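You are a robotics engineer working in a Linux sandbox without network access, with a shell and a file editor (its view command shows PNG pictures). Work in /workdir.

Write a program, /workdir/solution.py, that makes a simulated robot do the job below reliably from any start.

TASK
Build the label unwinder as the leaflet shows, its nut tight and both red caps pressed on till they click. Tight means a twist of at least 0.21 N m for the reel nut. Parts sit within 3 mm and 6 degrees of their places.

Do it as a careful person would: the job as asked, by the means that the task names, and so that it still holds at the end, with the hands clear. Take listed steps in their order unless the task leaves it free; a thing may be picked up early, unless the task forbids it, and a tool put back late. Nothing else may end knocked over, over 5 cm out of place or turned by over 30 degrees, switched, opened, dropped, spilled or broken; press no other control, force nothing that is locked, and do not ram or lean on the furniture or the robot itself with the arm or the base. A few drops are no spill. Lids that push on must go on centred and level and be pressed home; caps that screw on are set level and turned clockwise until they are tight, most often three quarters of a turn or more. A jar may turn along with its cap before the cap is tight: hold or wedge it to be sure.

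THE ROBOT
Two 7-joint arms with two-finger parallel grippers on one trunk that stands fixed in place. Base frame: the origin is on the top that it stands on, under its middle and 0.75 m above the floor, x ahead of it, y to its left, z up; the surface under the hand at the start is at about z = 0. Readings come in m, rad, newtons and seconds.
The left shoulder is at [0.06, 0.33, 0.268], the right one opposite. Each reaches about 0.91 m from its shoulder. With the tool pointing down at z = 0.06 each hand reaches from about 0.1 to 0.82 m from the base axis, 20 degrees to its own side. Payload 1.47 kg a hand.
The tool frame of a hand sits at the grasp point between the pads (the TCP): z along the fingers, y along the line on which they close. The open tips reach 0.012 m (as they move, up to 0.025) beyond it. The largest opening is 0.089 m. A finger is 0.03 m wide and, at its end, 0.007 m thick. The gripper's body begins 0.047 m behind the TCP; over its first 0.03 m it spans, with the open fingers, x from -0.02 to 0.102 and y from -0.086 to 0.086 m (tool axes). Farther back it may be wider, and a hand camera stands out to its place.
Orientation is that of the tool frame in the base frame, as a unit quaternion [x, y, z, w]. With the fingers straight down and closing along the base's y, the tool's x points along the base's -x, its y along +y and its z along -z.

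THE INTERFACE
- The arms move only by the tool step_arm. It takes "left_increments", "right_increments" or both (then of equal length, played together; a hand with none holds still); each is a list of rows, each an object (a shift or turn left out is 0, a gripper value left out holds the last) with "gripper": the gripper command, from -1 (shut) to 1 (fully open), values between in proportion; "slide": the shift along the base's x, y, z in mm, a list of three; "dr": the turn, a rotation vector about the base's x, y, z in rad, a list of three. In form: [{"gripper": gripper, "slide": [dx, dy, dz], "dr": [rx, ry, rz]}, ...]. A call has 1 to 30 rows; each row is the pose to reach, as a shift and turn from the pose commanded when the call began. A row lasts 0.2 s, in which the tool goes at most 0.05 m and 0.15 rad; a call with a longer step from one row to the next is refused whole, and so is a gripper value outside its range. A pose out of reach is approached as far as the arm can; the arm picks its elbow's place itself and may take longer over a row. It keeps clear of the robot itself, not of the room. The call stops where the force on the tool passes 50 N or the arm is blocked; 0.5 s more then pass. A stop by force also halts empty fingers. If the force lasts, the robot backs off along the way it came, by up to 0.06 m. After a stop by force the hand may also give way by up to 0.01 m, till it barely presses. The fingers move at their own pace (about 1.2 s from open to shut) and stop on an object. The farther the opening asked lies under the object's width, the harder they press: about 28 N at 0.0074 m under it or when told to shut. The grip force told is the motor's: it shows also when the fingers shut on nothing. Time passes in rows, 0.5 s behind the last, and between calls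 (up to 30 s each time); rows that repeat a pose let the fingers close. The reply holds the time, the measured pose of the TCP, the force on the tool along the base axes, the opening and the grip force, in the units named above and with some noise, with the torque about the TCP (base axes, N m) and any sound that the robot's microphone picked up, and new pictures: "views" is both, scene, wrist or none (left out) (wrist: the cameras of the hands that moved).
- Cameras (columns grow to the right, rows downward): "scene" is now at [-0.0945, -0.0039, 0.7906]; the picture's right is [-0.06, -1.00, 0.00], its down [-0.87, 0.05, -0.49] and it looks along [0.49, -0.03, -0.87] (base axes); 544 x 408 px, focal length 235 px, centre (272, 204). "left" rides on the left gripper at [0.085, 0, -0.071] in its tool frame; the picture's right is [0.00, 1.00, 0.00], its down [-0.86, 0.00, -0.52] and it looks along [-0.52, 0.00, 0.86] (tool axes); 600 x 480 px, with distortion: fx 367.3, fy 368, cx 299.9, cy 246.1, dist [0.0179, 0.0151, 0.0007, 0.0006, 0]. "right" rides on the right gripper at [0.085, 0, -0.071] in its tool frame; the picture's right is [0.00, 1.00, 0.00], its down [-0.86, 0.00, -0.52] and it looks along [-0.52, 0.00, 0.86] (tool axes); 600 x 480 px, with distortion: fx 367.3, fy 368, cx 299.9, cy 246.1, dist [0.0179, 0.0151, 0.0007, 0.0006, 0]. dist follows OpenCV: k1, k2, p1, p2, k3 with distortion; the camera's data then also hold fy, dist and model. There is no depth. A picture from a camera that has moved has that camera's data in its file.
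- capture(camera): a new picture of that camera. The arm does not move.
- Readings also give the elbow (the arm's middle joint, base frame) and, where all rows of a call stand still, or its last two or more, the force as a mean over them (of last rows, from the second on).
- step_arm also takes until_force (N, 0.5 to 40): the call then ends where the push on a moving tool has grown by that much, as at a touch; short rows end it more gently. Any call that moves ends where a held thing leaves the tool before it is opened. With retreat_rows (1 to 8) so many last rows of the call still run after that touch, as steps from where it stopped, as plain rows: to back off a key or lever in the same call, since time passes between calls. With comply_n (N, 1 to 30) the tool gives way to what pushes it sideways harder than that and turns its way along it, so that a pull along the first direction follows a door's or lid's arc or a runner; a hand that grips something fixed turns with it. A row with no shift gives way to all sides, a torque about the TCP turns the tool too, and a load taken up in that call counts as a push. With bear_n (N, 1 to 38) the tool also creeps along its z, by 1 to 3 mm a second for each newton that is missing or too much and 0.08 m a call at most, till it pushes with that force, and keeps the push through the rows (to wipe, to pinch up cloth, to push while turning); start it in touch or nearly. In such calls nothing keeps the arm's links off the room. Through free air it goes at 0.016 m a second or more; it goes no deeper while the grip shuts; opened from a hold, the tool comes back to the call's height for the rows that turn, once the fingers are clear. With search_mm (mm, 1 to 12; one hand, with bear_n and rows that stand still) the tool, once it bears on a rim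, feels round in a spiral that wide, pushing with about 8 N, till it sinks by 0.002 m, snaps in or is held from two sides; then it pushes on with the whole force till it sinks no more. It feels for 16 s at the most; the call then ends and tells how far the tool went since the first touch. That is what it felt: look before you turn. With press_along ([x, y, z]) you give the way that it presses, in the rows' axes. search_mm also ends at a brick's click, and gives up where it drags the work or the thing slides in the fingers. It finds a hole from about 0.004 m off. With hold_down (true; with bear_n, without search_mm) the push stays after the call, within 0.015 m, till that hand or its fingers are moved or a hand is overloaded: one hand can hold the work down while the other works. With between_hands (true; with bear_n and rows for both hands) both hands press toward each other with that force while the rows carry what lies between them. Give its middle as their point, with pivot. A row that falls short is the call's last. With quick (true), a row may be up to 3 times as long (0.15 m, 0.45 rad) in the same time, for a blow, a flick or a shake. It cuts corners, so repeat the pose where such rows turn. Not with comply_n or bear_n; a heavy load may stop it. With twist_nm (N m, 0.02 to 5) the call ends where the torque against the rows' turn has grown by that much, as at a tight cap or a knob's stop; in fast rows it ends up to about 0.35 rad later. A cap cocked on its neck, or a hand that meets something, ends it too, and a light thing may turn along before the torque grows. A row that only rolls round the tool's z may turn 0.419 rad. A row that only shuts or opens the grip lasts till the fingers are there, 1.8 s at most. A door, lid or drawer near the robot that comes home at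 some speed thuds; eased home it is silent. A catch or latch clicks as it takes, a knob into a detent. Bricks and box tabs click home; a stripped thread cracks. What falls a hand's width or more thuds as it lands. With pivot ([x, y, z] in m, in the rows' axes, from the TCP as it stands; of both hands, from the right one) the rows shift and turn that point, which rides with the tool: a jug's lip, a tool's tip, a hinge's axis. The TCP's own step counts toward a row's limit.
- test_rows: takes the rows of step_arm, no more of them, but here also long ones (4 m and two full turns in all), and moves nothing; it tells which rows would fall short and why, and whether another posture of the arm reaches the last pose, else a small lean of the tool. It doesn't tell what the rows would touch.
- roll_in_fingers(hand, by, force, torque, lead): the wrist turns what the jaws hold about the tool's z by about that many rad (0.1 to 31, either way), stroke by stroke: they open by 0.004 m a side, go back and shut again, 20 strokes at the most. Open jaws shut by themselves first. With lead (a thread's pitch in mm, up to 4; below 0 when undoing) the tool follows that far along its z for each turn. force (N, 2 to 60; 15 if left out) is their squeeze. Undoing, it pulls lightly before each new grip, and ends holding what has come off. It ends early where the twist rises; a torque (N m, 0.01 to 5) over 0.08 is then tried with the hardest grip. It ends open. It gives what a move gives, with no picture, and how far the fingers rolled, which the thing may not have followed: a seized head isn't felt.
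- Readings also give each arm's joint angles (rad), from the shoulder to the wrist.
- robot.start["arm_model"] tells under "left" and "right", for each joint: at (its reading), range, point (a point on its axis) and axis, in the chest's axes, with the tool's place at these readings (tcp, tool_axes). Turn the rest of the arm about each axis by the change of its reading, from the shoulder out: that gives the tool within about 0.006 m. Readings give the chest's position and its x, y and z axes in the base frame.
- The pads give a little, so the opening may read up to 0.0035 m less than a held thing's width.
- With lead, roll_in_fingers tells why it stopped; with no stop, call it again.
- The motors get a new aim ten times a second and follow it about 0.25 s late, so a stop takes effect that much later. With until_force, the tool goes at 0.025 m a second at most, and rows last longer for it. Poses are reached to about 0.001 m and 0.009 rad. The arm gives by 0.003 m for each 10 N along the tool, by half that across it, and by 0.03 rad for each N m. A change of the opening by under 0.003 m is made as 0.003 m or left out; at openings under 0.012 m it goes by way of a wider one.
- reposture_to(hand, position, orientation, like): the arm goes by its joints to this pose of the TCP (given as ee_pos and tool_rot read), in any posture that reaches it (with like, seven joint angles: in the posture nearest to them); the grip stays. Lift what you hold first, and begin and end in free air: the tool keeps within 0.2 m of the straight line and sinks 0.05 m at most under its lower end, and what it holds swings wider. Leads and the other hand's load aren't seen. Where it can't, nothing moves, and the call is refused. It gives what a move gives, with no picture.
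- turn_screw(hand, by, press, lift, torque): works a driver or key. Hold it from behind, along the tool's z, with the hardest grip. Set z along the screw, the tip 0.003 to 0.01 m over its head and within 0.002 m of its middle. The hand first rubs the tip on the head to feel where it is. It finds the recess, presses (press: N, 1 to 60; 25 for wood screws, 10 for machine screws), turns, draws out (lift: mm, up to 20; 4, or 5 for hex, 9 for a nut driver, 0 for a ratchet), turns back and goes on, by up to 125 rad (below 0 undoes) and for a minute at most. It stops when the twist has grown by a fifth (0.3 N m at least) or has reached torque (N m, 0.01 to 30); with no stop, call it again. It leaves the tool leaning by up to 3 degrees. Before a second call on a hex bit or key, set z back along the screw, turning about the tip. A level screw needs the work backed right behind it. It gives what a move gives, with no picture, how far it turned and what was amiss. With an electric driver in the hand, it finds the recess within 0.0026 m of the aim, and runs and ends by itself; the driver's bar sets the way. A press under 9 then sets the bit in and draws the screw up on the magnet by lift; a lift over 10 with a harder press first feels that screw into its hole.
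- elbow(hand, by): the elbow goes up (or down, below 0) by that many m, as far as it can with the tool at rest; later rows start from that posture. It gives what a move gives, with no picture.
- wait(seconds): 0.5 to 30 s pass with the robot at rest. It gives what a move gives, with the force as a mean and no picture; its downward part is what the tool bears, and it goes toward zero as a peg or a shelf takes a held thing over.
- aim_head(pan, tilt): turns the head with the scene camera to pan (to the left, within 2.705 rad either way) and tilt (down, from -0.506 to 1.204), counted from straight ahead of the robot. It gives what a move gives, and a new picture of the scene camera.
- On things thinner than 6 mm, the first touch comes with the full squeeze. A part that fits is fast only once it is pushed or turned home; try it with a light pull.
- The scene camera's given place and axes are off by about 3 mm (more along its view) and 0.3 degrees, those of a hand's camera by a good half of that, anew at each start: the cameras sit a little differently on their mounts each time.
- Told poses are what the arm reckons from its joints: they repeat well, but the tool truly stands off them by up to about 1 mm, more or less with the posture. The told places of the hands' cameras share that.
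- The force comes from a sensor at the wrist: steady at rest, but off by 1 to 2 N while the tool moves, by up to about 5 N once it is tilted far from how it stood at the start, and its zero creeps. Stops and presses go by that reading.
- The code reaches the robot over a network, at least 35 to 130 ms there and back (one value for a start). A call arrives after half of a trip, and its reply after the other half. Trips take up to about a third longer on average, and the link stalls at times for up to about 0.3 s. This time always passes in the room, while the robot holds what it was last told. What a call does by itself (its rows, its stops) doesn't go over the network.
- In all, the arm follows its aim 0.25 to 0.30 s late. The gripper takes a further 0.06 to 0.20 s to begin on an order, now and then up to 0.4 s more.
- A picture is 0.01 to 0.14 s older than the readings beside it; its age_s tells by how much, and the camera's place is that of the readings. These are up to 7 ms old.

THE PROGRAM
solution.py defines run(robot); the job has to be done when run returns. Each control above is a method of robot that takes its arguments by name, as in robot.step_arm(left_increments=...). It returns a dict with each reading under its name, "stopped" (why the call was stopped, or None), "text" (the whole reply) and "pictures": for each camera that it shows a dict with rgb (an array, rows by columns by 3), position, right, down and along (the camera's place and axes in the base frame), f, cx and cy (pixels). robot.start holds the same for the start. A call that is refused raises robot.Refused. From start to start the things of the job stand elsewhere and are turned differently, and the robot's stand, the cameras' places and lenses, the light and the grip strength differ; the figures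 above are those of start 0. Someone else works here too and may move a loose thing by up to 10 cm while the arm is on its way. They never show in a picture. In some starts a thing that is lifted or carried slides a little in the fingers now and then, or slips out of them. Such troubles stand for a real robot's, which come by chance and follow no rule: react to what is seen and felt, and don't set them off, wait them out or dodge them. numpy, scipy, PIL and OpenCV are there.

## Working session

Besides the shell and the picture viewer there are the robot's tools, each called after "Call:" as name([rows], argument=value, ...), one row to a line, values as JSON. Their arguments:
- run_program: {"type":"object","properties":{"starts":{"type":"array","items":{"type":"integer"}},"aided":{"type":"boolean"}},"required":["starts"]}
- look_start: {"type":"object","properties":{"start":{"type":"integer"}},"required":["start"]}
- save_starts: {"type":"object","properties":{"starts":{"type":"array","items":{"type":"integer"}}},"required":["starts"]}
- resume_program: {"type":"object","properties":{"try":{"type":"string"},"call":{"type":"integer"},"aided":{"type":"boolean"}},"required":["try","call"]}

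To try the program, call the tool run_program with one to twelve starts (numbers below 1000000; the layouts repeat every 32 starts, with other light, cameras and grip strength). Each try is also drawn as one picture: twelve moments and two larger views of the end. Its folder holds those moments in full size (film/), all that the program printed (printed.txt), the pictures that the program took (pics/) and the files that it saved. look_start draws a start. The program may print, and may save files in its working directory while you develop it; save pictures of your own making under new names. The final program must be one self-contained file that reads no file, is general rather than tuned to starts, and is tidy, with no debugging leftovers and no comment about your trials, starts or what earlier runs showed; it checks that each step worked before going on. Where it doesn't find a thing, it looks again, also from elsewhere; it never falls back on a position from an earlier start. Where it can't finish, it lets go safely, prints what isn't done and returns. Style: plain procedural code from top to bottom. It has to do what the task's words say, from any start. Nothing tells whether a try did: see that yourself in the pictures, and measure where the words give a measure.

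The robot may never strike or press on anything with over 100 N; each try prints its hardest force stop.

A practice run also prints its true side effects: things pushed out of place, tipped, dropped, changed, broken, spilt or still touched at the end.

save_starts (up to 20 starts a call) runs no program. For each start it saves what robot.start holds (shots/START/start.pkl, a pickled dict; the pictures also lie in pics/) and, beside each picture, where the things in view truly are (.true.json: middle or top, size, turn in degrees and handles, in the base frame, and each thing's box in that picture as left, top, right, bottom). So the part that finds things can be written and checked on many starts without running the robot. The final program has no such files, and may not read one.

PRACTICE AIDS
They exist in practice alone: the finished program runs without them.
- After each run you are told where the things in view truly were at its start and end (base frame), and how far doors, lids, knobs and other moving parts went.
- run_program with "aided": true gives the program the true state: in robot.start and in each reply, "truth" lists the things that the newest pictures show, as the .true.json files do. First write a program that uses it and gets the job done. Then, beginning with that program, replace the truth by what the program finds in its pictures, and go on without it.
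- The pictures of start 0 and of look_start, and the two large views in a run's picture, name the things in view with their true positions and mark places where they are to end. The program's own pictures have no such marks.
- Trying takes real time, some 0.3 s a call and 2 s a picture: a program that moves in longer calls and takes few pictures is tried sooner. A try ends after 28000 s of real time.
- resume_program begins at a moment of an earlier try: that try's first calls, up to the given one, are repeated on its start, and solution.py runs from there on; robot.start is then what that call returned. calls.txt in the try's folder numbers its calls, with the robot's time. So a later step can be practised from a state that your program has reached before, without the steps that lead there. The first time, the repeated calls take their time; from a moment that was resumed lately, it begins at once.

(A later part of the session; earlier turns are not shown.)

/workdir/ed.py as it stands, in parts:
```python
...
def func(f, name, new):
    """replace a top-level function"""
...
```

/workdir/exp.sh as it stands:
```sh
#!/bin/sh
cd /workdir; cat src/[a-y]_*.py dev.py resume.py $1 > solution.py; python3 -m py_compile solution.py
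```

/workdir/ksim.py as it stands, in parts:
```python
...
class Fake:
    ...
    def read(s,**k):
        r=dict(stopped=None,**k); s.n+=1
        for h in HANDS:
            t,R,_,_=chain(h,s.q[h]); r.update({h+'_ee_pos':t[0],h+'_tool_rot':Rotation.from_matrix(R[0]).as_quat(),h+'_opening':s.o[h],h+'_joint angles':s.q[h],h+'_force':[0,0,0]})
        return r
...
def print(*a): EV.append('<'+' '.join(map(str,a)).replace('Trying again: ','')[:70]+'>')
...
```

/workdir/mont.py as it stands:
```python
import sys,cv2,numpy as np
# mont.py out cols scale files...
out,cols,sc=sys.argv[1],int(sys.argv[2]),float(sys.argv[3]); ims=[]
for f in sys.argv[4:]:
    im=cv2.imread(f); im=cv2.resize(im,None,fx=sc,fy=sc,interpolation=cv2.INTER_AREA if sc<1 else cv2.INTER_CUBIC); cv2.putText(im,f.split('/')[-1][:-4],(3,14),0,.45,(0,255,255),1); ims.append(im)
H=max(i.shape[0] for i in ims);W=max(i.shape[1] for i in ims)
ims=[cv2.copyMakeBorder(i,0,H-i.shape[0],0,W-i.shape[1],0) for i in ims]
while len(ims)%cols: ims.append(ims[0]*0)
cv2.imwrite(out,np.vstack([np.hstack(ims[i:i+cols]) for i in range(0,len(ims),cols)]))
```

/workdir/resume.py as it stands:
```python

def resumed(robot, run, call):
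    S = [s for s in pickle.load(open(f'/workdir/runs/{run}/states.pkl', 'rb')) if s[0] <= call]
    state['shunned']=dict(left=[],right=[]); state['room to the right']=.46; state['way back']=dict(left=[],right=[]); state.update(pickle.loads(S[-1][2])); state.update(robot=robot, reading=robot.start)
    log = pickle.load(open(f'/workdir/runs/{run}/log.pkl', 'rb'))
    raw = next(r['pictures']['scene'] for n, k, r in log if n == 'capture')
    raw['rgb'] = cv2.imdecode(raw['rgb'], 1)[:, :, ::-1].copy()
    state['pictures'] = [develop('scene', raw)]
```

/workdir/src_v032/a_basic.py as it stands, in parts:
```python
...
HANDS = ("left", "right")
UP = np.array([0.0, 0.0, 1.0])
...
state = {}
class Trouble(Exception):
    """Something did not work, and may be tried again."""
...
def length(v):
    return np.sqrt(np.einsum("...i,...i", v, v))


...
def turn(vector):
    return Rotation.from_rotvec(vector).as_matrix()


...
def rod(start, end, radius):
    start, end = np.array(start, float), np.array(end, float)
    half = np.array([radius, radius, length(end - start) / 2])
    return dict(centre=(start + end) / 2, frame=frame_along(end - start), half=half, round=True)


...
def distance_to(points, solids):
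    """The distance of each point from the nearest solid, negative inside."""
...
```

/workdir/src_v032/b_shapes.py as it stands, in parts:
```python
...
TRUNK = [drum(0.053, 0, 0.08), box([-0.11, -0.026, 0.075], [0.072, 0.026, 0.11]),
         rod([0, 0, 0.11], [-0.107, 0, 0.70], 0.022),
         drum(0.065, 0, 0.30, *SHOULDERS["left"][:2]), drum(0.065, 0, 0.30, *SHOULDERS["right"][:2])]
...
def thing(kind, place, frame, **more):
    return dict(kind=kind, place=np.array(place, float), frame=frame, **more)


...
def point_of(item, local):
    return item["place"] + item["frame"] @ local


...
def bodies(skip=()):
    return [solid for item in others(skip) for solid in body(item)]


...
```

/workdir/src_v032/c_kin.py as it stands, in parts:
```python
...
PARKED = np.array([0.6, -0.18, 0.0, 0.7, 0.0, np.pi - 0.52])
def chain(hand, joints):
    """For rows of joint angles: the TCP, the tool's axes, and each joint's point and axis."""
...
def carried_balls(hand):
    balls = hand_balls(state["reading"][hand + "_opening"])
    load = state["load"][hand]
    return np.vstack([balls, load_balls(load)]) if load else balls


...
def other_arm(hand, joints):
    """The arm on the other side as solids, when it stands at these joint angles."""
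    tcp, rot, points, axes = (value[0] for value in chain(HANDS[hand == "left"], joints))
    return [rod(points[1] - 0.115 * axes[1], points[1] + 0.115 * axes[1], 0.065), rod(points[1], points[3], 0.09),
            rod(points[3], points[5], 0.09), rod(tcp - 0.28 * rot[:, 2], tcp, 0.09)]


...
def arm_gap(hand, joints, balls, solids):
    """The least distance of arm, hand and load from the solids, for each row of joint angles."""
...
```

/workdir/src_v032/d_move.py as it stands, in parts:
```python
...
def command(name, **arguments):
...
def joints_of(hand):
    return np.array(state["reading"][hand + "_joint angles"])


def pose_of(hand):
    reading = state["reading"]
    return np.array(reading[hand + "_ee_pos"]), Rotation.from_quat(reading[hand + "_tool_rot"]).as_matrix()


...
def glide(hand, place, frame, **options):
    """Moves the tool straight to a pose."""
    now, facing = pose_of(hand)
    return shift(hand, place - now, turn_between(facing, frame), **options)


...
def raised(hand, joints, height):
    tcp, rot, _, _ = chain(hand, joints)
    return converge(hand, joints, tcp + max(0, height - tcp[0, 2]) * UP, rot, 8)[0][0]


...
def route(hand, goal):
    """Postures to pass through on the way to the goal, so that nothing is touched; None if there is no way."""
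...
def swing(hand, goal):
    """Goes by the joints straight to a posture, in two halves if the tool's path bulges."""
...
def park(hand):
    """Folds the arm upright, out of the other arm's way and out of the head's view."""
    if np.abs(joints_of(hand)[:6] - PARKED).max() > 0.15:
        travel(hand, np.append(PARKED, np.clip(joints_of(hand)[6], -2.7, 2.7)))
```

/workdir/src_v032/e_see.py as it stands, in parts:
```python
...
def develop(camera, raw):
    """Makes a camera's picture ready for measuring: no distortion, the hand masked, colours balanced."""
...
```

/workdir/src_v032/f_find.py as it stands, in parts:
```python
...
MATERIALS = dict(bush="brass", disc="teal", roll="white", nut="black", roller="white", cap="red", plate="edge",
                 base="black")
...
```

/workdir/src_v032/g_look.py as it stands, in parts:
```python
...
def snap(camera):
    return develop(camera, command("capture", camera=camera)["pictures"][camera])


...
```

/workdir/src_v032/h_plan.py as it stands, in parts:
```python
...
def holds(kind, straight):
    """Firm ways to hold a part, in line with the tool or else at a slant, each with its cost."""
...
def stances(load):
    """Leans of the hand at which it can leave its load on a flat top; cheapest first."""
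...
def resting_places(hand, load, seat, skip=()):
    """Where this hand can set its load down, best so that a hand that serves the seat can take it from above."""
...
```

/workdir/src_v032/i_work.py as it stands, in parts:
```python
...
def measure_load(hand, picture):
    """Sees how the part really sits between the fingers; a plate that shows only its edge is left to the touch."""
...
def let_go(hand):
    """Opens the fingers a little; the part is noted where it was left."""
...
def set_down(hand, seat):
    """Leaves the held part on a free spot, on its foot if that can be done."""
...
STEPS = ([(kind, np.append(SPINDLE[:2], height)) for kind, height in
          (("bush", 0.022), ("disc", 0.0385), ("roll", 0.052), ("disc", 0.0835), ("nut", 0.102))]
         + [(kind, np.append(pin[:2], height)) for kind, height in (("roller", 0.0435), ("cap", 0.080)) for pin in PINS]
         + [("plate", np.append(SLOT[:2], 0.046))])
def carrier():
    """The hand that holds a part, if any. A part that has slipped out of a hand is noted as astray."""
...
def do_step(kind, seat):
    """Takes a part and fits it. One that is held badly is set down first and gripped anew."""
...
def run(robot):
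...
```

```bash
cd /workdir && cat > st456.py <<'E'
def make456(robot):
    AM = pickle.load(open('/workdir/pool.pkl','rb'))[1]
    state.update({"robot": robot, "reading": robot.start, "arm_model": robot.start.get("arm_model", AM),
                  "chest": np.array(robot.start["chest position"]), "things": [], "load": dict.fromkeys(HANDS),
                  "mount": {"right": np.zeros(3), "left": np.zeros(3)}, "table colour": {}, "active": "right", "failed grips": [], "last seen": {},
                  "shunned": {hand: [] for hand in HANDS}, "way back": {hand: [] for hand in HANDS},
                  "room to the right": 0.46, "clicked": False})
    Y = lambda d: turn(np.radians(d)*UP)
    T = state['things']
    T.append(thing('leaflet', np.array([.49,.085,0]) - Y(-44)@[0,.0925,0], Y(-44)))
    base = thing('base', [.352,-.088,0], Y(-43)); T.append(base)
    T.append(thing('reel board', [.171,.104,0], Y(-45))); T.append(thing('guide board', [.527,-.268,0], Y(-47)))
    T.append(thing('plate', [.597,-.285,.038], Y(-47), sure=True))
    for kind, seat in STEPS[:8]: T.append(thing(kind, point_of(base, seat), base['frame'], seat=seat, sure=True))
    tcp, R = pose_of('right')
    load = min(holds('cap', False), key=lambda l: 100*length(tcp+R@l['place']-[.512,-.1,.118]) + (R@l['frame'])[2,2])
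    state['load']['right'] = dict(load, tries=0)
    for k in MATERIALS: state['last seen'][k] = T[3]['place']
E
cat > e10.py <<'E'
exec(open('/workdir/st456.py').read())
np.set_printoptions(precision=3, suppress=True, linewidth=200)
def _run(robot):
    make456(robot); h='right'
    p0,R0 = pose_of(h); q0 = joints_of(h)
    def attempt(name, q):
        t,R,_,_ = chain(h,q)
        try:
            r = command('reposture_to', hand=h, position=t[0].tolist(), orientation=Rotation.from_matrix(R[0]).as_quat().tolist(), like=list(map(float,q)))
            print(name, 'ok', q, 'got', joints_of(h), r['stopped']); glide(h,p0,R0,rest=1)
            print('   back', joints_of(h))
        except Trouble as e: print(name, 'REFUSED', q, t[0], str(e)[26:])
    for dz in (.01,.05,.13,.21):
        attempt(f'up {dz}', raised(h,q0,p0[2]+dz))
    way = route(h, np.append(PARKED, q0[6])); print('park way', np.array(way))
    attempt('park leg', way[0])
E
./exp.sh e10.py
```

```text
(no output)
```

Call:
resume_program(try="040_start456", call=274)

```text
start 456: the program ran to its end; ended at 716 s after 10 calls; force stops 0; side effects: un cap0 is still touched; picture: runs/042_start456/film.png
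truly, at the start (base frame, m): unwinder base middle [0.352, -0.087, 0.054], turned -43.0 degrees; reel disc middle [0.156, 0.174, 0.019], turned -45.0 degrees; reel disc middle [0.241, 0.089, 0.019], turned -45.0 degrees; pickup label roll middle [0.087, 0.105, 0.029], turned -45.0 degrees; brass bush middle [0.131, 0.002, 0.012], turned -30.0 degrees; guide roller middle [0.513, -0.36, 0.036], turned -124.0 degrees; guide roller middle [0.417, -0.258, 0.036], turned -24.0 degrees; peel plate middle [0.597, -0.285, 0.038], turned -47.0 degrees; reel nut middle [0.511, -0.145, 0.012], turned 21.0 degrees; pin cap middle [0.622, -0.301, 0.016], turned 109.0 degrees; pin cap middle [0.497, -0.296, 0.016], turned -47.0 degrees; unwinder leaflet middle [0.49, 0.085, 0.133], turned -44.0 degrees; right window handle middle [0.519, 0.3, 0.527], turned to 0.0 degrees (shut 0.0, open 90.0); guide board middle [0.527, -0.268, 0.012], turned -47.0 degrees; reel board middle [0.17, 0.104, 0.004], turned -45.0 degrees
truly, at the end (base frame, m): unwinder base middle [0.352, -0.088, 0.054], turned -43.0 degrees; reel disc middle [0.316, -0.054, 0.083], turned -54.0 degrees; reel disc middle [0.315, -0.054, 0.038], turned -62.0 degrees; guide roller middle [0.4, -0.088, 0.044], turned -46.0 degrees; guide roller middle [0.381, -0.145, 0.044], turned 116.0 degrees; peel plate middle [0.597, -0.285, 0.038], turned -47.0 degrees; reel nut middle [0.315, -0.053, 0.102], turned -46.0 degrees; pin cap middle [0.512, -0.101, 0.119], turned 34.0 degrees; unwinder leaflet middle [0.49, 0.085, 0.133], turned -44.0 degrees; guide board middle [0.527, -0.268, 0.012], turned -47.0 degrees; right window handle middle [0.519, 0.3, 0.527], turned to 0.0 degrees (shut 0.0, open 90.0); reel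 board middle [0.171, 0.104, 0.004], turned -45.0 degrees
truly, parts that move: right window handle turns from 0 (shut) to 90 (open) degrees: 0 at the start, 0 to 0 on the way, 0 at the end
up 0.01 ok [ 0.534  0.034 -0.112  2.346  0.402  0.493  2.241] got [ 0.532  0.033 -0.112  2.344  0.401  0.499  2.241] None
   back [ 0.534  0.056 -0.105  2.353  0.424  0.469  2.222]
up 0.05 ok [ 0.538 -0.04  -0.127  2.306  0.324  0.602  2.314] got [ 0.524 -0.042 -0.113  2.306  0.323  0.607  2.316] None
   back [ 0.527  0.059 -0.099  2.351  0.426  0.468  2.218]
up 0.13 ok [ 0.581 -0.141 -0.18   2.174  0.225  0.823  2.416] got [ 0.499 -0.138 -0.099  2.173  0.243  0.826  2.409] None
   back [ 0.508  0.051 -0.08   2.354  0.401  0.471  2.239]
up 0.21 ok [ 0.596 -0.178 -0.195  1.983  0.18   1.044  2.477] got [ 0.546 -0.175 -0.152  1.979  0.188  1.049  2.471] None
   back [ 0.548  0.056 -0.12   2.356  0.431  0.466  2.215]
park way [[ 0.6   -0.18   0.     0.7    0.     2.622  2.22 ]]
park leg ok [ 0.6   -0.18   0.     0.7    0.     2.622  2.22 ] got [ 0.567 -0.171  0.017  0.684  0.012  2.63   2.215] None
   back [ 0.548  0.059 -0.122  2.347  0.414  0.476  2.224]
```

```bash
cd /workdir && ls runs/040_start456/pics | grep scene; cat runs/040_start456/pics/00*_scene.json | head -c 600; cat >> st456.py <<'E'
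    import json, glob
    f = sorted(glob.glob('/workdir/runs/040_start456/pics/*_scene.png'))[-1]
    raw = json.load(open(f[:-3]+'json')); raw['rgb'] = cv2.imread(f)[:,:,::-1].copy()
    state['pictures'] = [develop('scene', raw)]
E
cat > /tmp/o.py <<'E'
import glob,pickle
for f in sorted(glob.glob('/workdir/src/[a-y]_*.py')): exec(compile(open(f).read(),f,'exec'))
np.set_printoptions(precision=2,suppress=True,linewidth=200)
exec(open('/workdir/st456.py').read())
class R: start=pickle.load(open('/workdir/runs/041_start456/st.pkl','rb'))
make456(R); h='right'; load=state['load'][h]
print(np.degrees(load['slant']), load['place'])
print([(round(np.degrees(s['lean'])), round(s['cost'],1), round(s['drop'],4)) for s in stances(load)])
for k in range(9):
    opts=resting_places(h,load,STEPS[8][1]); rest=next(o for o in opts[:20] if route(h,o['joints']))
    way=route(h,rest['joints']); print(round(np.degrees(rest['lean'])), rest['place'], round(rest['cost'],1), len(opts)); print(np.array(way))
    state['shunned'][h].append(rest['joints'])
E
export OMP_NUM_THREADS=1 OPENBLAS_NUM_THREADS=1; python3 /tmp/o.py
```

```text
000_scene.json
000_scene.png
003_scene.json
003_scene.png
{"position": [-0.097, -0.0024, 0.7881], "right": [-0.0384, -0.9993, 0.0], "down": [-0.8906, 0.0342, -0.4536], "along": [0.4532, -0.0174, -0.8912], "f": 236.7, "cx": 272.0, "cy": 204.0, "age_s": 0.042}{"position": [-0.097, -0.0024, 0.7881], "right": [-0.0384, -0.9993, 0.0], "down": [-0.8906, 0.0342, -0.4536], "along": [0.4532, -0.0174, -0.8912], "f": 236.7, "cx": 272.0, "cy": 204.0, "age_s": 0.039}160.0 [-0.    0.    0.02]
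[(65, np.float64(8.5), np.float64(0.003)), (60, np.float64(8.5), np.float64(0.0021)), (55, np.float64(8.6), np.float64(0.0012)), (50, np.float64(8.7), np.float64(0.0002)), (70, np.float64(9.5), np.float64(0.0065)), (70, np.float64(9.5), np.float64(0.0065)), (-10, np.float64(15.0), 0), (-15, np.float64(15.0), 0), (-20, np.float64(15.7), np.float64(0.0017)), (-20, np.float64(15.7), np.float64(0.0017)), (-25, np.float64(16.1), np.float64(0.0024)), (-30, np.float64(16.5), np.float64(0.0032))]
65 [0.17 0.16 0.03] 9.2 10
[[ 0.95  0.4  -0.01  2.07  1.21  1.3  -2.44]
 [ 0.95  0.53  0.    2.05  1.25  1.26 -2.55]]
60 [0.11 0.13 0.03] 9.1 37
[[ 1.22 -0.16  0.01  2.59  1.72  0.73 -2.3 ]
 [ 1.21  0.17  0.    2.55  1.98  0.82 -2.69]]
50 [ 0.38 -0.31  0.03] 9.0 141
[[ 0.41  0.11  0.01  2.13 -0.47  1.66  2.66]
 [ 0.4   0.33  0.    2.2  -0.49  1.39  2.78]]
50 [ 0.34 -0.29  0.03] 9.0 141
[[ 0.54 -0.04 -0.13  2.3   0.32  0.6   2.32]
 [ 0.74 -0.5   0.04  2.78 -0.86  1.28  2.26]
 [ 0.71 -0.12  0.    2.82 -1.08  1.02  2.63]]
50 [0.22 0.26 0.03] 9.1 141
[[ 1.3  -0.2   0.    2.45  0.    0.89  2.36]
 [ 1.3  -0.2   0.    2.45  0.    0.89  2.36]
 [ 1.3   0.48  0.    1.99 -2.32  0.27  2.51]]
50 [0.19 0.08 0.04] 9.1 141
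[[ 0.91  0.29 -0.01  1.92  0.65  1.58 -2.46]
 [ 0.92  0.47  0.    1.97  0.67  1.38 -2.59]]
50 [0.16 0.12 0.04] 9.2 141
[[ 1.    0.17 -0.01  2.26  1.04  1.1  -2.32]
 [ 1.    0.3   0.    2.26  1.1   1.03 -2.44]]
50 [0.16 0.11 0.04] 9.2 141
[[ 1.14 -0.06 -0.    2.56  1.52  0.68 -2.25]
 [ 1.14  0.11  0.    2.54  1.69  0.68 -2.47]]
50 [0.18 0.19 0.04] 9.2 141
[[ 1.17  0.16 -0.01  2.29  1.48  0.67 -2.17]
 [ 1.16  0.3   0.    2.27  1.63  0.66 -2.36]]
```

```bash
cd /workdir && cat > e10.py <<'E'
exec(open('/workdir/st456.py').read())
np.set_printoptions(precision=2, suppress=True, linewidth=200)
def _run(robot):
    make456(robot); h='right'; load=state['load'][h]
    p0,R0 = pose_of(h); q0 = joints_of(h)
    for k in range(8):
        opts=resting_places(h,load,STEPS[8][1]); rest=next(o for o in opts[:20] if route(h,o['joints']))
        way=route(h,rest['joints']); state['shunned'][h].append(rest['joints']); done=[q0]
        for q in way:
            t=chain(h,np.linspace(joints_of(h),q,15))[0]
            info=f"{k} {q} {t[-1]} bulge {length(t-np.linspace(t[0],t[-1],15)).max():.2f} sink {t[[0,-1],2].min()-t[:,2].min():.3f}"
            try: swing(h,q); done.append(q); print('ok', info)
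            except Trouble as e: print('NO', info, str(e)[26:50], joints_of(h)); break
        for q in done[::-1]:
            try: swing(h,q)
            except Trouble as e: print('back NO', q); return
E
./exp.sh e10.py
```

```text
(no output)
```

Call:
resume_program(try="040_start456", call=274)

```text
start 456: the program ran to its end; ended at 752 s after 32 calls; force stops 0; side effects: un cap0 is still touched; picture: runs/043_start456/film.png
truly, at the start (base frame, m): unwinder base middle [0.352, -0.087, 0.054], turned -43.0 degrees; reel disc middle [0.156, 0.174, 0.019], turned -45.0 degrees; reel disc middle [0.241, 0.089, 0.019], turned -45.0 degrees; pickup label roll middle [0.087, 0.105, 0.029], turned -45.0 degrees; brass bush middle [0.131, 0.002, 0.012], turned -30.0 degrees; guide roller middle [0.513, -0.36, 0.036], turned -124.0 degrees; guide roller middle [0.417, -0.258, 0.036], turned -24.0 degrees; peel plate middle [0.597, -0.285, 0.038], turned -47.0 degrees; reel nut middle [0.511, -0.145, 0.012], turned 21.0 degrees; pin cap middle [0.622, -0.301, 0.016], turned 109.0 degrees; pin cap middle [0.497, -0.296, 0.016], turned -47.0 degrees; unwinder leaflet middle [0.49, 0.085, 0.133], turned -44.0 degrees; right window handle middle [0.519, 0.3, 0.527], turned to 0.0 degrees (shut 0.0, open 90.0); guide board middle [0.527, -0.268, 0.012], turned -47.0 degrees; reel board middle [0.17, 0.104, 0.004], turned -45.0 degrees
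truly, at the end (base frame, m): unwinder base middle [0.352, -0.088, 0.054], turned -43.0 degrees; reel disc middle [0.316, -0.054, 0.083], turned -54.0 degrees; reel disc middle [0.315, -0.054, 0.038], turned -62.0 degrees; guide roller middle [0.4, -0.088, 0.044], turned -46.0 degrees; guide roller middle [0.381, -0.145, 0.044], turned 116.0 degrees; peel plate middle [0.597, -0.285, 0.038], turned -47.0 degrees; reel nut middle [0.315, -0.053, 0.102], turned -46.0 degrees; pin cap middle [0.513, -0.099, 0.121], turned 34.0 degrees; unwinder leaflet middle [0.49, 0.085, 0.133], turned -44.0 degrees; guide board middle [0.527, -0.268, 0.012], turned -47.0 degrees; right window handle middle [0.519, 0.3, 0.527], turned to 0.0 degrees (shut 0.0, open 90.0); reel board middle [0.171, 0.104, 0.004], turned -45.0 degrees
truly, parts that move: right window handle turns from 0 (shut) to 90 (open) degrees: 0 at the start, 0 to 0 on the way, 0 at the end
ok 0 [ 0.95  0.4  -0.01  2.07  1.21  1.3  -2.44] [0.17 0.16 0.14] bulge 0.04 sink 0.038
ok 0 [ 0.95  0.53  0.    2.05  1.25  1.26 -2.55] [0.17 0.16 0.08] bulge 0.00 sink 0.000
NO 1 [ 1.22 -0.16  0.01  2.59  1.72  0.73 -2.3 ] [0.11 0.13 0.19] bulge 0.05 sink 0.001 it found no way there; n [ 0.67  0.05 -0.24  2.36  0.43  0.47  2.21]
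ok 2 [ 0.41  0.11  0.01  2.13 -0.47  1.66  2.66] [ 0.38 -0.31  0.19] bulge 0.06 sink 0.022
ok 2 [ 0.4   0.33  0.    2.2  -0.49  1.39  2.78] [ 0.38 -0.31  0.08] bulge 0.00 sink 0.000
ok 3 [ 0.36 -0.04  0.05  2.31  0.34  0.6   2.3 ] [ 0.5  -0.11  0.19] bulge 0.00 sink 0.000
ok 3 [ 0.74 -0.5   0.04  2.78 -0.86  1.28  2.26] [ 0.34 -0.29  0.19] bulge 0.07 sink 0.034
ok 3 [ 0.71 -0.12  0.    2.82 -1.08  1.02  2.63] [ 0.34 -0.29  0.08] bulge 0.01 sink 0.000
ok 4 [ 1.3  -0.2   0.    2.45  0.    0.89  2.37] [0.16 0.04 0.16] bulge 0.05 sink 0.000
ok 4 [ 1.3  -0.2   0.    2.45  0.    0.89  2.37] [0.16 0.04 0.16] bulge 0.00 sink 0.000
ok 4 [ 1.3   0.48  0.    1.99 -2.32  0.27  2.51] [0.22 0.26 0.08] bulge 0.09 sink 0.000
NO 5 [ 0.91  0.36 -0.    1.95  0.65  1.48 -2.52] [0.19 0.08 0.14] bulge 0.04 sink 0.027 it found no way there; n [ 0.51  0.05 -0.08  2.35  0.42  0.47  2.22]
NO 6 [ 1.    0.17 -0.01  2.26  1.04  1.1  -2.32] [0.16 0.12 0.14] bulge 0.04 sink 0.023 it found no way there; n [ 0.51  0.05 -0.08  2.35  0.43  0.47  2.22]
NO 7 [ 1.14 -0.06 -0.    2.56  1.52  0.68 -2.24] [0.16 0.11 0.14] bulge 0.04 sink 0.011 it found no way there; n [ 0.51  0.05 -0.08  2.35  0.43  0.47  2.22]
```

```bash
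cd /workdir && cat > /tmp/o2.py <<'E'
import glob,pickle
for f in sorted(glob.glob('/workdir/src/[a-y]_*.py')): exec(compile(open(f).read(),f,'exec'))
np.set_printoptions(precision=2,suppress=True,linewidth=200)
exec(open('/workdir/st456.py').read())
class R: start=pickle.load(open('/workdir/runs/041_start456/st.pkl','rb'))
make456(R); h='right'
q0=joints_of(h)
C=[('ok',q0,[0.95,0.4,-0.01,2.07,1.21,1.3,-2.44]),('NO',[0.67,0.05,-0.24,2.36,0.43,0.47,2.21],[1.22,-0.16,0.01,2.59,1.72,0.73,-2.3]),
('ok',q0,[0.41,0.11,0.01,2.13,-0.47,1.66,2.66]),('ok',[1.3,-.2,0,2.45,0,.89,2.37],[1.3,.48,0,1.99,-2.32,.27,2.51]),
('NO',q0,[0.91,0.36,0,1.95,0.65,1.48,-2.52]),('NO',q0,[1.,0.17,-0.01,2.26,1.04,1.1,-2.32]),('NO',q0,[1.14,-0.06,0,2.56,1.52,0.68,-2.24])]
for n,a,b in C:
    P=np.linspace(a,b,41); t,Rr,pts,ax=chain(h,P); B=carried_balls(h)
    cam=t+Rr@[0.087,0,-0.078]
    d=[distance_to(cam[i][None],[rod(pts[i,3],pts[i,5],0.0001)])[0] for i in range(41)]
    g=arm_gap(h,P,B,TRUNK); o=arm_gap(h,P,B,other_arm(h,joints_of('left'))); lf=arm_gap(h,P,B,bodies())
    print(n,'trunk %.3f@%d other %.3f things %.3f@%d cam-forearm %.3f@%d'%(g.min(),g.argmin(),o.min(),lf.min(),lf.argmin(),min(d),np.argmin(d)),'camz',cam[[0,-1],2],cam[:,2].min().round(3),'tcpz',t[[0,-1],2],t[:,2].min().round(3),'z axis',Rr[-1][:,2],'x',Rr[-1][:,0], 'maxtilt',np.degrees(np.arccos(-Rr[:,2,2])).max().round())
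print(state['arm_model']['right']['range'])
E
export OMP_NUM_THREADS=1 OPENBLAS_NUM_THREADS=1; python3 /tmp/o2.py
```

```text
ok trunk 0.102@40 other 0.115 things 0.023@23 cam-forearm 0.178@40 camz [0.18 0.25] 0.142 tcpz [0.14 0.14] 0.102 z axis [-0.79  0.45 -0.42] x [-0.37  0.22  0.91] maxtilt 65.0
NO trunk 0.094@40 other 0.090 things 0.036@18 cam-forearm 0.182@40 camz [0.18 0.3 ] 0.176 tcpz [0.14 0.19] 0.139 z axis [-0.43  0.75 -0.5 ] x [-0.25  0.43  0.87] maxtilt 60.0
ok trunk 0.120@0 other 0.326 things 0.023@20 cam-forearm 0.168@40 camz [0.18 0.31] 0.183 tcpz [0.14 0.19] 0.119 z axis [-0.38 -0.66 -0.64] x [-0.32 -0.56  0.77] maxtilt 50.0
ok trunk 0.045@40 other 0.065 things 0.045@26 cam-forearm 0.176@40 camz [0.24 0.2 ] 0.195 tcpz [0.16 0.08] 0.079 z axis [ 0.39  0.66 -0.64] x [0.33 0.55 0.77] maxtilt 52.0
NO trunk 0.103@40 other 0.166 things 0.021@20 cam-forearm 0.176@40 camz [0.18 0.26] 0.166 tcpz [0.14 0.14] 0.114 z axis [-0.76  0.   -0.65] x [-0.65 -0.    0.76] maxtilt 50.0
NO trunk 0.103@40 other 0.125 things 0.030@18 cam-forearm 0.181@40 camz [0.18 0.26] 0.166 tcpz [0.14 0.14] 0.117 z axis [-0.67  0.38 -0.64] x [-0.55  0.32  0.77] maxtilt 50.0
NO trunk 0.077@40 other 0.129 things 0.024@21 cam-forearm 0.183@40 camz [0.18 0.26] 0.172 tcpz [0.14 0.14] 0.129 z axis [-0.39  0.66 -0.64] x [-0.32  0.56  0.77] maxtilt 50.0
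[[-3.05433, 3.05433], [-2.02458, 2.05949], [-3.05433, 3.05433], [-0.05236, 3.15905], [-3.05433, 3.05433], [-1.65806, 3.10669], [-3.05433, 3.05433]]
```

```bash
cd /workdir && cat > e10.py <<'E'
exec(open('/workdir/st456.py').read())
np.set_printoptions(precision=2, suppress=True, linewidth=200)
def _run(robot):
    make456(robot); h='right'
    q0 = joints_of(h)
    G=[[1.22,-0.16,0.01,2.59,1.72,0.73,-2.3],[0.91,0.36,0,1.95,0.65,1.48,-2.52],[1.,0.17,-0.01,2.26,1.04,1.1,-2.32],[1.14,-0.06,0,2.56,1.52,0.68,-2.24]]
    def go(name, way):
        done=[q0]; out=[]
        for q in way:
            t0=state['reading']['clock']
            try: swing(h,q); done.append(q); out.append(f"ok({state['reading']['clock']-t0:.1f}s,{np.abs(joints_of(h)-q).max():.2f})")
            except Trouble as e: out.append('NO '+str(e)[26:40]+str(chain(h,q)[0][0])); break
        print(name,*out)
        for q in done[::-1]:
            try: swing(h,q)
            except Trouble as e: print('back NO', q)
    for g in map(np.array,G):
        go('pieces', np.linspace(q0,g,7)[1:])
        go('high', [raised(h,q0,.27), raised(h,g,.27), g])
E
./exp.sh e10.py
```

```text
(no output)
```

Call:
resume_program(try="040_start456", call=274)

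```text
start 456: the program ran to its end; ended at 848 s after 79 calls; force stops 0; side effects: none; picture: runs/044_start456/film.png
truly, at the start (base frame, m): unwinder base middle [0.352, -0.087, 0.054], turned -43.0 degrees; reel disc middle [0.156, 0.174, 0.019], turned -45.0 degrees; reel disc middle [0.241, 0.089, 0.019], turned -45.0 degrees; pickup label roll middle [0.087, 0.105, 0.029], turned -45.0 degrees; brass bush middle [0.131, 0.002, 0.012], turned -30.0 degrees; guide roller middle [0.513, -0.36, 0.036], turned -124.0 degrees; guide roller middle [0.417, -0.258, 0.036], turned -24.0 degrees; peel plate middle [0.597, -0.285, 0.038], turned -47.0 degrees; reel nut middle [0.511, -0.145, 0.012], turned 21.0 degrees; pin cap middle [0.622, -0.301, 0.016], turned 109.0 degrees; pin cap middle [0.497, -0.296, 0.016], turned -47.0 degrees; unwinder leaflet middle [0.49, 0.085, 0.133], turned -44.0 degrees; right window handle middle [0.519, 0.3, 0.527], turned to 0.0 degrees (shut 0.0, open 90.0); guide board middle [0.527, -0.268, 0.012], turned -47.0 degrees; reel board middle [0.17, 0.104, 0.004], turned -45.0 degrees
truly, at the end (base frame, m): 
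truly, parts that move: right window handle turns from 0 (shut) to 90 (open) degrees: 0 at the start, 0 to 0 on the way, 0 at the end
pieces ok(1.7s,0.08) ok(1.7s,0.14) ok(1.7s,0.18) ok(1.7s,0.04) ok(1.6s,0.08) ok(1.6s,0.03)
high ok(1.2s,0.06) ok(5.7s,0.03) ok(1.2s,0.02)
back NO [ 0.58 -0.14 -0.18  2.17  0.22  0.82  2.42]
pieces ok(1.6s,0.15) ok(1.7s,0.03) ok(1.8s,0.02) ok(1.7s,0.06) ok(1.6s,0.05) ok(1.7s,0.04)
high ok(1.3s,0.02) ok(6.1s,0.11) ok(1.1s,0.06)
pieces ok(1.7s,0.09) ok(1.7s,0.01) ok(1.6s,0.10) ok(1.6s,0.06) ok(1.7s,0.03) ok(1.8s,0.01)
high ok(1.2s,0.03) ok(5.7s,0.04) ok(1.1s,0.05)
pieces ok(1.6s,0.11) ok(1.7s,0.18) ok(1.6s,0.23) ok(1.6s,0.27) ok(1.6s,0.31) ok(1.6s,0.01)
high ok(1.2s,0.03) ok(5.5s,0.02) ok(1.3s,0.04)
```

```bash
cd /workdir && cp -r src src_v034 && python3 - <<'E'
from ed import *
func('d_move.py','swing','''
def swing(hand, goal, splits=3):
    """Goes by the joints straight to a posture; in two halves if the tool's path bulges or the robot refuses it."""
    start = joints_of(hand)
    tcp, rot, _, _ = chain(hand, np.linspace(start, goal, 9))
    if np.abs(goal - start).max() < 0.01:
        return
    if length(tcp - np.linspace(tcp[0], tcp[-1], 9)).max() > 0.15 or tcp[:, 2].min() < tcp[[0, -1], 2].min() - 0.035:
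        swing(hand, (start + goal) / 2, splits)
    try:
        reply = command("reposture_to", hand=hand, position=tcp[-1].tolist(),
                        orientation=Rotation.from_matrix(rot[-1]).as_quat().tolist(), like=goal.tolist())
    except Trouble:
        if not splits:
            raise
        swing(hand, (joints_of(hand) + goal) / 2, splits - 1)
        return swing(hand, goal, splits - 1)
    if reply["stopped"] or length(pose_of(hand)[0] - tcp[-1]) > 0.01:
        raise Trouble(f"the {hand} arm did not get through: {reply['stopped']}")
''')
func('i_work.py','clear_hands','''
def give_up_load(hand, seat):
    """Leaves the held part on a free spot or, if the arm cannot get to one, on what lies right below."""
    try:
        set_down(hand, seat)
    except Trouble:
        place, frame = pose_of(hand)
        glide(hand, place * [1, 1, 0], frame, until_force=2, step=0.003)
        let_go(hand)
        glide(hand, place, frame)


def clear_hands(seat):
    """Sets down what a hand still holds and folds the arms away."""
    try:
        if carrier():
            give_up_load(carrier(), seat)
        for hand in HANDS:
            park(hand)
    except Trouble as trouble:
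        print(f"The hands stay where they are: {trouble}.")
''')
E
cat > e10.py <<'E'
exec(open('/workdir/st456.py').read())
def _run(robot):
    make456(robot); state['mount'] = {}
    measure_load('right', snap('right'))
    for s in STEPS[8:]: do_step(*s)
    clear_hands(STEPS[0][1]); print('done')
E
./exp.sh e10.py; for s in 040_start453 040_start463 040_start455 034_start400; do echo $s; awk '{printf "%s", substr($4,1,1)} END {print ""}' runs/$s/calls.txt; done
```

```text
040_start453
rrcrcrcrcrcrcrcrcrscsssssrcrcrcrcrscssssscrcssssssssscrscssssscrrcsssssssscrscssssscrcssssssscrscssssscrcssssssssscrcrcrscssssscrrssssrrcrcrscssssscrcsssssssssrrrscrscssssscrcssssssssscrscssssscrcssssssscrscssssscrcsssssssssssssscrscssssscrcssssssssssssscrscssssscrcssssscr
040_start463
rrcrcrcrcrcrcrcrcrrscsssssrcrrrcrcrcrscssssscrcsssssssscrscssssscrcssssssscrcrcrscssssscrcssssssscrscssssscrcsssssscrcrcrscssssscrcsssssssssssrrrscrcrcrcrrcrrscssssscrrrssssrcrcrscssssscrrcssssssscrscssssscrrrrssssrrrrcrrrcrscssssscrcssssssscrscssssscrcssssssssssssscrscssssscrrcsssssssssssscrscssssscrcssssssssscr
040_start455
rrcrcrcrcrcrcrcrcrscssssscrcsssssssscrscssssscrrcsssssssscrscssssscrcssssssscrscssssscrcsssssscrscssssscrcsssssssssssrrrscrcrrrcrrcrcrrscssssscrrrrssssrrcrcrscssssscrcsssssssssscrscssssrrcrcrscssssscrrssssrrrrcrcrscssssscrcsssssssscrscssssscrcsssssssssssscrscssssscrcsssssssssssssscrscssssscrcssssscr
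034_start400
rrcrcrcrcrcrcrcrcrscssssscrcsssssssscrscsssssrcrcrcrcrscssssscrcssssssscrcrcrscssssscrcssssssscrscssssscrcsssssscrscssssscrcsssssssssrrrscrscssssscrcssssssscrscssssscrcssssssscrcrcrrscssssscrcsssssssssssssscrrscssssscrrssssrcrcrscssssscrrcsssssssssssscrscssssscrcssssssssscr
```

Call:
resume_program(try="040_start456", call=274)

```text
start 456: the program ran to its end; ended at 966 s after 152 calls; force stops 0; side effects: none; picture: runs/045_start456/film.png
truly, at the start (base frame, m): unwinder base middle [0.352, -0.087, 0.054], turned -43.0 degrees; reel disc middle [0.156, 0.174, 0.019], turned -45.0 degrees; reel disc middle [0.241, 0.089, 0.019], turned -45.0 degrees; pickup label roll middle [0.087, 0.105, 0.029], turned -45.0 degrees; brass bush middle [0.131, 0.002, 0.012], turned -30.0 degrees; guide roller middle [0.513, -0.36, 0.036], turned -124.0 degrees; guide roller middle [0.417, -0.258, 0.036], turned -24.0 degrees; peel plate middle [0.597, -0.285, 0.038], turned -47.0 degrees; reel nut middle [0.511, -0.145, 0.012], turned 21.0 degrees; pin cap middle [0.622, -0.301, 0.016], turned 109.0 degrees; pin cap middle [0.497, -0.296, 0.016], turned -47.0 degrees; unwinder leaflet middle [0.49, 0.085, 0.133], turned -44.0 degrees; right window handle middle [0.519, 0.3, 0.527], turned to 0.0 degrees (shut 0.0, open 90.0); guide board middle [0.527, -0.268, 0.012], turned -47.0 degrees; reel board middle [0.17, 0.104, 0.004], turned -45.0 degrees
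truly, at the end (base frame, m): unwinder base middle [0.352, -0.088, 0.054], turned -43.0 degrees; reel disc middle [0.316, -0.054, 0.083], turned -54.0 degrees; reel disc middle [0.315, -0.054, 0.038], turned -62.0 degrees; guide roller middle [0.4, -0.088, 0.044], turned -46.0 degrees; guide roller middle [0.381, -0.145, 0.044], turned 116.0 degrees; peel plate middle [0.445, -0.134, 0.046], turned 137.0 degrees; reel nut middle [0.315, -0.053, 0.102], turned -46.0 degrees; pin cap middle [0.399, -0.088, 0.08], turned 8.0 degrees; pin cap middle [0.381, -0.145, 0.08], turned 68.0 degrees; right window handle middle [0.519, 0.3, 0.527], turned to 0.0 degrees (shut 0.0, open 90.0)
truly, parts that move: right window handle turns from 0 (shut) to 90 (open) degrees: 0 at the start, 0 to 0 on the way, 0 at the end
done
```

```bash
cd /workdir; grep -v "^[0-9]* \(ends\|hover\|left\|base\)" runs/045_start456/notes.txt | cut -c1-190; python3 - <<'E'
import glob,re,subprocess
fs=[]
for s,pat in (('040_start453','scsssssr'),('040_start463','scsssssr'),('040_start455','scssssr'),('034_start400','scsssssr')):
    L=''.join(l.split()[3][0] for l in open(f'/workdir/runs/{s}/calls.txt'))
    i=L.index(pat)+1; n=L[:i].count('c')
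    P=[p for p in sorted(glob.glob(f'/workdir/runs/{s}/pics/*.png')) if '/000_' not in p]
    fs+=P[n:n+3]; print(s,i+1,[p[-13:] for p in P[n:n+3]])
subprocess.run(['python3','mont.py','/tmp/m.png','3','0.55']+fs)
E
```

```text
1 load cap s=0.78 d=[ 2.5 -0.5  0.9] rot=[ 0.   0.1 -0. ]
1 set down [ 340.  -283.8   28.6] 50 0.001531 9.539
14 find base base [352.3 -90.6  -2.7] ax[-0.0, 0.0, 1.0] s=0.75 base [352.6 -87.6  -2.8] ax[-0.0, 0.0, 1.0] s=0.78 base [349.7 -87.8  -2.9] ax[-0.0, 0.0, 1.0] s=0.82
18 inspect cap [ 344.  -292.3    7.8] ax[-0.51, 0.86, -0.06] s=0.77
18 plan cap [ 344.  -292.3    7.8] ax[-0.51, 0.86, -0.06] s=0.77 right False -45 [-8.7  0.  23.3] 0.032 6.836
25 grip right [ 0.2 -0.5 -0.2] 0.0148 None
28 load cap s=0.86 d=[-0.2  0.7 -0.6] rot=[-0.  -1.6  0. ]
28 set down [217.6  50.7  38.1] -25 0.003798 2.545
39 inspect cap [203.8  50.7  14. ] ax[0.0, -0.0, -1.0] s=0.91
39 plan cap [203.8  50.7  14. ] ax[0.0, -0.0, -1.0] s=0.91 right False 160 [-3.7  0.  26.9] 0.032 12.75
45 grip right [-0.  -0.4  0.4] 0.0159 None
48 load cap s=0.71 d=[ 0.2  0.3 -1.2] rot=[ 0.  -0.5 -0. ]
48 set down [169.1 163.7  33.3] 65 0.002832 8.991
63 inspect cap [157.  173.6  16. ] ax[-0.89, 0.45, 0.03] s=0.85
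63 plan cap [157.  173.6  16. ] ax[-0.89, 0.45, 0.03] s=0.85 right False 90 [ 1.  0. 20.] 0.032 9.747
69 grip right [-0.1  0.2 -0.5] 0.0157 None
72 load cap s=0.83 d=[-0.5  0.1  0.5] rot=[-0.  -0.2  0. ]
72 set down [225.3  74.7  36. ] 0.1875 0 6.171
82 inspect cap [224.6  75.6  15.9] ax[-0.87, 0.5, 0.02] s=0.87
82 plan cap [224.6  75.6  15.9] ax[-0.87, 0.5, 0.02] s=0.87 right False 65 [ 0.9  0.  23.5] 0.032 7.313
89 grip right [0.2 0.4 0.1] 0.0157 None
92 load cap s=0.84 d=[ 0.2 -0.2 -0.2] rot=[-0. -0. -0.]
92 set down [217.4  75.2  37.3] 45 0.003372 2.749
104 inspect cap [204.8  73.9  16. ] ax[-0.0, 0.0, 1.0] s=0.93
104 plan cap [204.8  73.9  16. ] ax[-0.0, 0.0, 1.0] s=0.93 right True 0 [ 0.  0. 21.] 0.032 0.2508
110 grip right [-0.1 -0.2 -0.5] 0.0157 None
113 load cap s=0.71 d=[-0.3  0.1  0.1] rot=[ 0.   0.2 -0. ]
116 load cap s=0.73 d=[0.  0.3 0. ] rot=[ 0.  0. -0.]
127 HEARD snap
127 press 15 [398.6 -88.  111.5] [-4.67, -4.28, 14.07]
130 confirm 0.9056 0.7753 [-0.  -0.1  0.1] -42.8
130 plan plate [ 597. -285.   38.] ax[0.0, 0.0, 1.0] s=0.00 right True -0 [-0.   0.  30.4] 0.02 0.03099
136 grip right [-0.1  0.8  0.1] 0.0041 None
147 search [-0.9  1.  17.7] ): it sank and bears again, or is held from two sides; the commanded p
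151 confirm 0.7341 0.6959 [0.6 0.4 0.1] -42.56
152 done
real 473s cpu 35s
040_start453 20 ['024_right.png', '033_right.png', '035_right.png']
040_start463 21 ['026_right.png', '035_right.png', '040_right.png']
040_start455 181 ['213_right.png', '221_right.png', '223_right.png']
034_start400 40 ['049_right.png', '058_right.png', '060_right.png']
```

View /tmp/m.png

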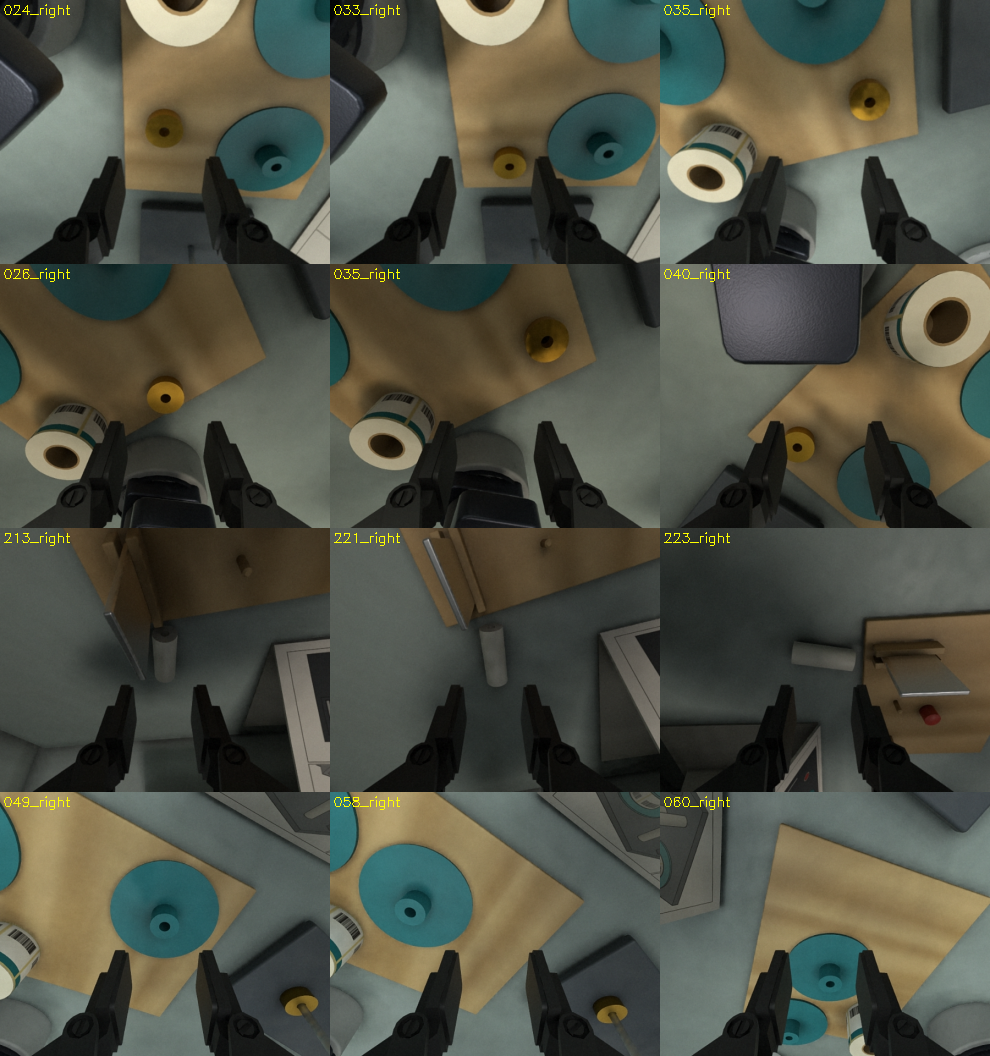

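```bash
cd /workdir && grep "^[0-9]* \(ends\|hover\)" runs/045_start456/notes.txt | cut -c1-150 | head -20; P=$(ls runs/045_start456/pics/*_right.png); echo $P | tr ' ' '\n' | sed 's/.*pics.//' | head -14 | tr '\n' ' '; cat dv.py
```

```text
18 ends cap 0 0.5805
22 hover cap s=0.86 d=[0.9 1.1 0. ] rot=[-0.  -0.  -0.2]
22 ends cap 0 1.884
39 ends cap 0 82.48
42 hover cap s=0.87 d=[ 2.6 -0.2  0.4] rot=[ 0. -0. -0.]
42 ends cap 35.84 0
63 ends cap 10.67 -3.862
66 hover cap s=0.73 d=[-0.1  0.1 -0.1] rot=[ 0.   0.  -0.1]
66 ends cap 0 -3.524
82 ends cap 10.63 -4.112
86 hover cap s=0.91 d=[ 0.5 -0.3 -0. ] rot=[ 0.   0.  -0.3]
86 ends cap 0 -4.337
104 ends cap 0 -13.32
107 hover cap s=0.94 d=[ 0.1 -0.1 -0. ] rot=[-0. -0. -0.]
107 ends cap 0 -9.538
133 hover plate s=0.76 d=[-1.1  0.5 -0.1] rot=[0.1 0.2 0.4]
319_right.png 328_right.png 330_right.png 332_right.png 334_right.png 336_right.png 341_right.png 347_right.png 356_right.png 358_right.png 361_right.png 368_right.png 379_right.png 383_right.png import glob,pickle,cv2,numpy as np,os,sys
for f in sorted(glob.glob('/workdir/src/[a-y]_*.py')): exec(compile(open(f).read(),f,'exec'))
np.set_printoptions(precision=4,suppress=True,linewidth=200)
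def load(run):
    d=glob.glob(f'/workdir/runs/{run}*')[0] if not os.path.exists(str(run)) else run
    log=pickle.load(open(d+'/log.pkl','rb'))
    for n,k,r in log:
        for p in r.get('pictures',{}).values(): p['rgb']=cv2.imdecode(p['rgb'],1)[:,:,::-1].copy()
    return log
def raws(log): return [(c,p) for n,k,r in log for c,p in r.get('pictures',{}).items()]
def gam(im,g=.7): return (255*(im[:,:,::-1]/255.)**g).astype('u1').copy()
def grid(ims,cols,out='a.png'):
    H=max(i.shape[0] for i in ims);W=max(i.shape[1] for i in ims)
    ims=[cv2.copyMakeBorder(i,0,H-i.shape[0],0,W-i.shape[1],0) for i in ims]
    while len(ims)%cols: ims.append(ims[0]*0)
    cv2.imwrite('/workdir/'+out,np.vstack([np.hstack(ims[i:i+cols]) for i in range(0,len(ims),cols)]))
def rawproj(p,X):
    d=np.array(X)-p['position']; x=np.stack([d@p['right'],d@p['down'],d@p['along']],-1)
    K=np.array([[p['f'],0,p['cx']],[0,p.get('fy',p['f']),p['cy']],[0,0,1]])
    return cv2.projectPoints(x.reshape(-1,3),np.zeros(3),np.zeros(3),K,np.array(p.get('dist',[0.]*5),float))[0][:,0]
def rawray(p,uv):
    K=np.array([[p['f'],0,p['cx']],[0,p.get('fy',p['f']),p['cy']],[0,0,1]])
    x=cv2.undistortPoints(np.array([[uv]],float),K,np.array(p.get('dist',[0.]*5),float))[0,0]
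    return np.array(p['position']),unit(x[0]*np.array(p['right'])+x[1]*np.array(p['down'])+p['along'])
def tri(obs):
    A=0;b=0
    for p,uv in obs:
        o,d=rawray(p,uv);M=np.eye(3)-np.outer(d,d);A=A+M;b=b+M@o
    X=np.linalg.solve(A,b); return X,[np.round(rawproj(p,X)[0]-uv,1) for p,uv in obs]
DATA=sorted(glob.glob('/workdir/runs/00[89]_start*'))
DATA=[d for d in DATA if os.path.exists(d+'/tags.pkl')]
def dataset(d):
    log=load(d); tags,th=pickle.load(open(d+'/tags.pkl','rb')); P=raws(log)[3:]
    state.update(reading=log[0][2],arm_model=log[0][2]['arm_model'],chest=np.array([0,0,.268]),things=th,load=dict(left=None,right=None))
    return [(t if t!='scene' else ('scene',None),c,p) for t,(c,p) in zip(tags,P)],th
def crop(p,X,r,z):
    u=rawproj(p,[X])[0]; return cv2.resize(cv2.getRectSubPix(gam(p['rgb']),(2*r,2*r),(float(u[0]),float(u[1]))),None,fx=z,fy=z,interpolation=cv2.INTER_CUBIC)
def developed(d,M=None):
    """-> list of (tag,picture), truth things; sets state"""
    log=load(d); tags,th=pickle.load(open(d+'/tags.pkl','rb'))
    state.clear(); state.update({'arm_model':log[0][2]['arm_model'],'chest':np.array([0,0,.268]),'things':[],'load':dict(left=None,right=None),'mount':M or {},'table colour':{}})
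    out=[]
    for n,k,r in log[1:]:
        if 'left_ee_pos' in r: state['reading']=r
        for c,p in r.get('pictures',{}).items():
            t=tags[len(out)]; out.append((t if t!='scene' else ('scene',None),develop(c,p)))
    return out,th
def draw(p,items,z=1,at=None,r=60,col=(0,255,255),occ=()):
    im=gam(p['rgb']); o=np.zeros(2)
    if at is not None:
        u=project(p,np.array(at))[0].round(); o=u-r; im=cv2.getRectSubPix(im,(2*r+1,2*r+1),(float(u[0]),float(u[1])))
    im=cv2.resize(im,None,fx=z,fy=z,interpolation=cv2.INTER_CUBIC)
    for it in items:
        X,_,_,_,seen=match_edges(it['kind'],it['place'][None],it['frame'][None],p,2,occ)
        for u in project(p,X[seen])[0]:
            v=((u-o+.5)*z-.5).round().astype(int)
            if 0<=v[0]<im.shape[1] and 0<=v[1]<im.shape[0]: im[v[1]:v[1]+1+(z>2.5),v[0]:v[0]+1+(z>2.5)]=col
    return im
def note(*a): pass
def restore(run, call, tag=None, log=None):
    """state as at the last note at or before this call"""
    d=sorted(glob.glob(f'/workdir/runs/{run}*'))[0]
    log=log or load(d); S=[s for s in pickle.load(open(d+'/states.pkl','rb')) if s[0]<=call and (tag is None or s[1]==tag)]
    state.clear(); state['shunned']=dict(left=[],right=[]); state['room to the right']=.46; state['way back']=dict(left=[],right=[]); state.update(pickle.loads(S[-1][2]))
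    first=next(i for i,(n,k,r) in enumerate(log) if n=='capture')
    def rd(i): return next(log[j][2] for j in range(i,-1,-1) if 'left_ee_pos' in log[j][2])
    def pic(i):
        keep=state.get('reading'); state['reading']=rd(i); (c,p),=log[i][2]['pictures'].items(); q=develop(c,p); state['reading']=keep; return q
    state['reading']=rd(call); state['pictures']=[pic(first)]
    return log,pic
```

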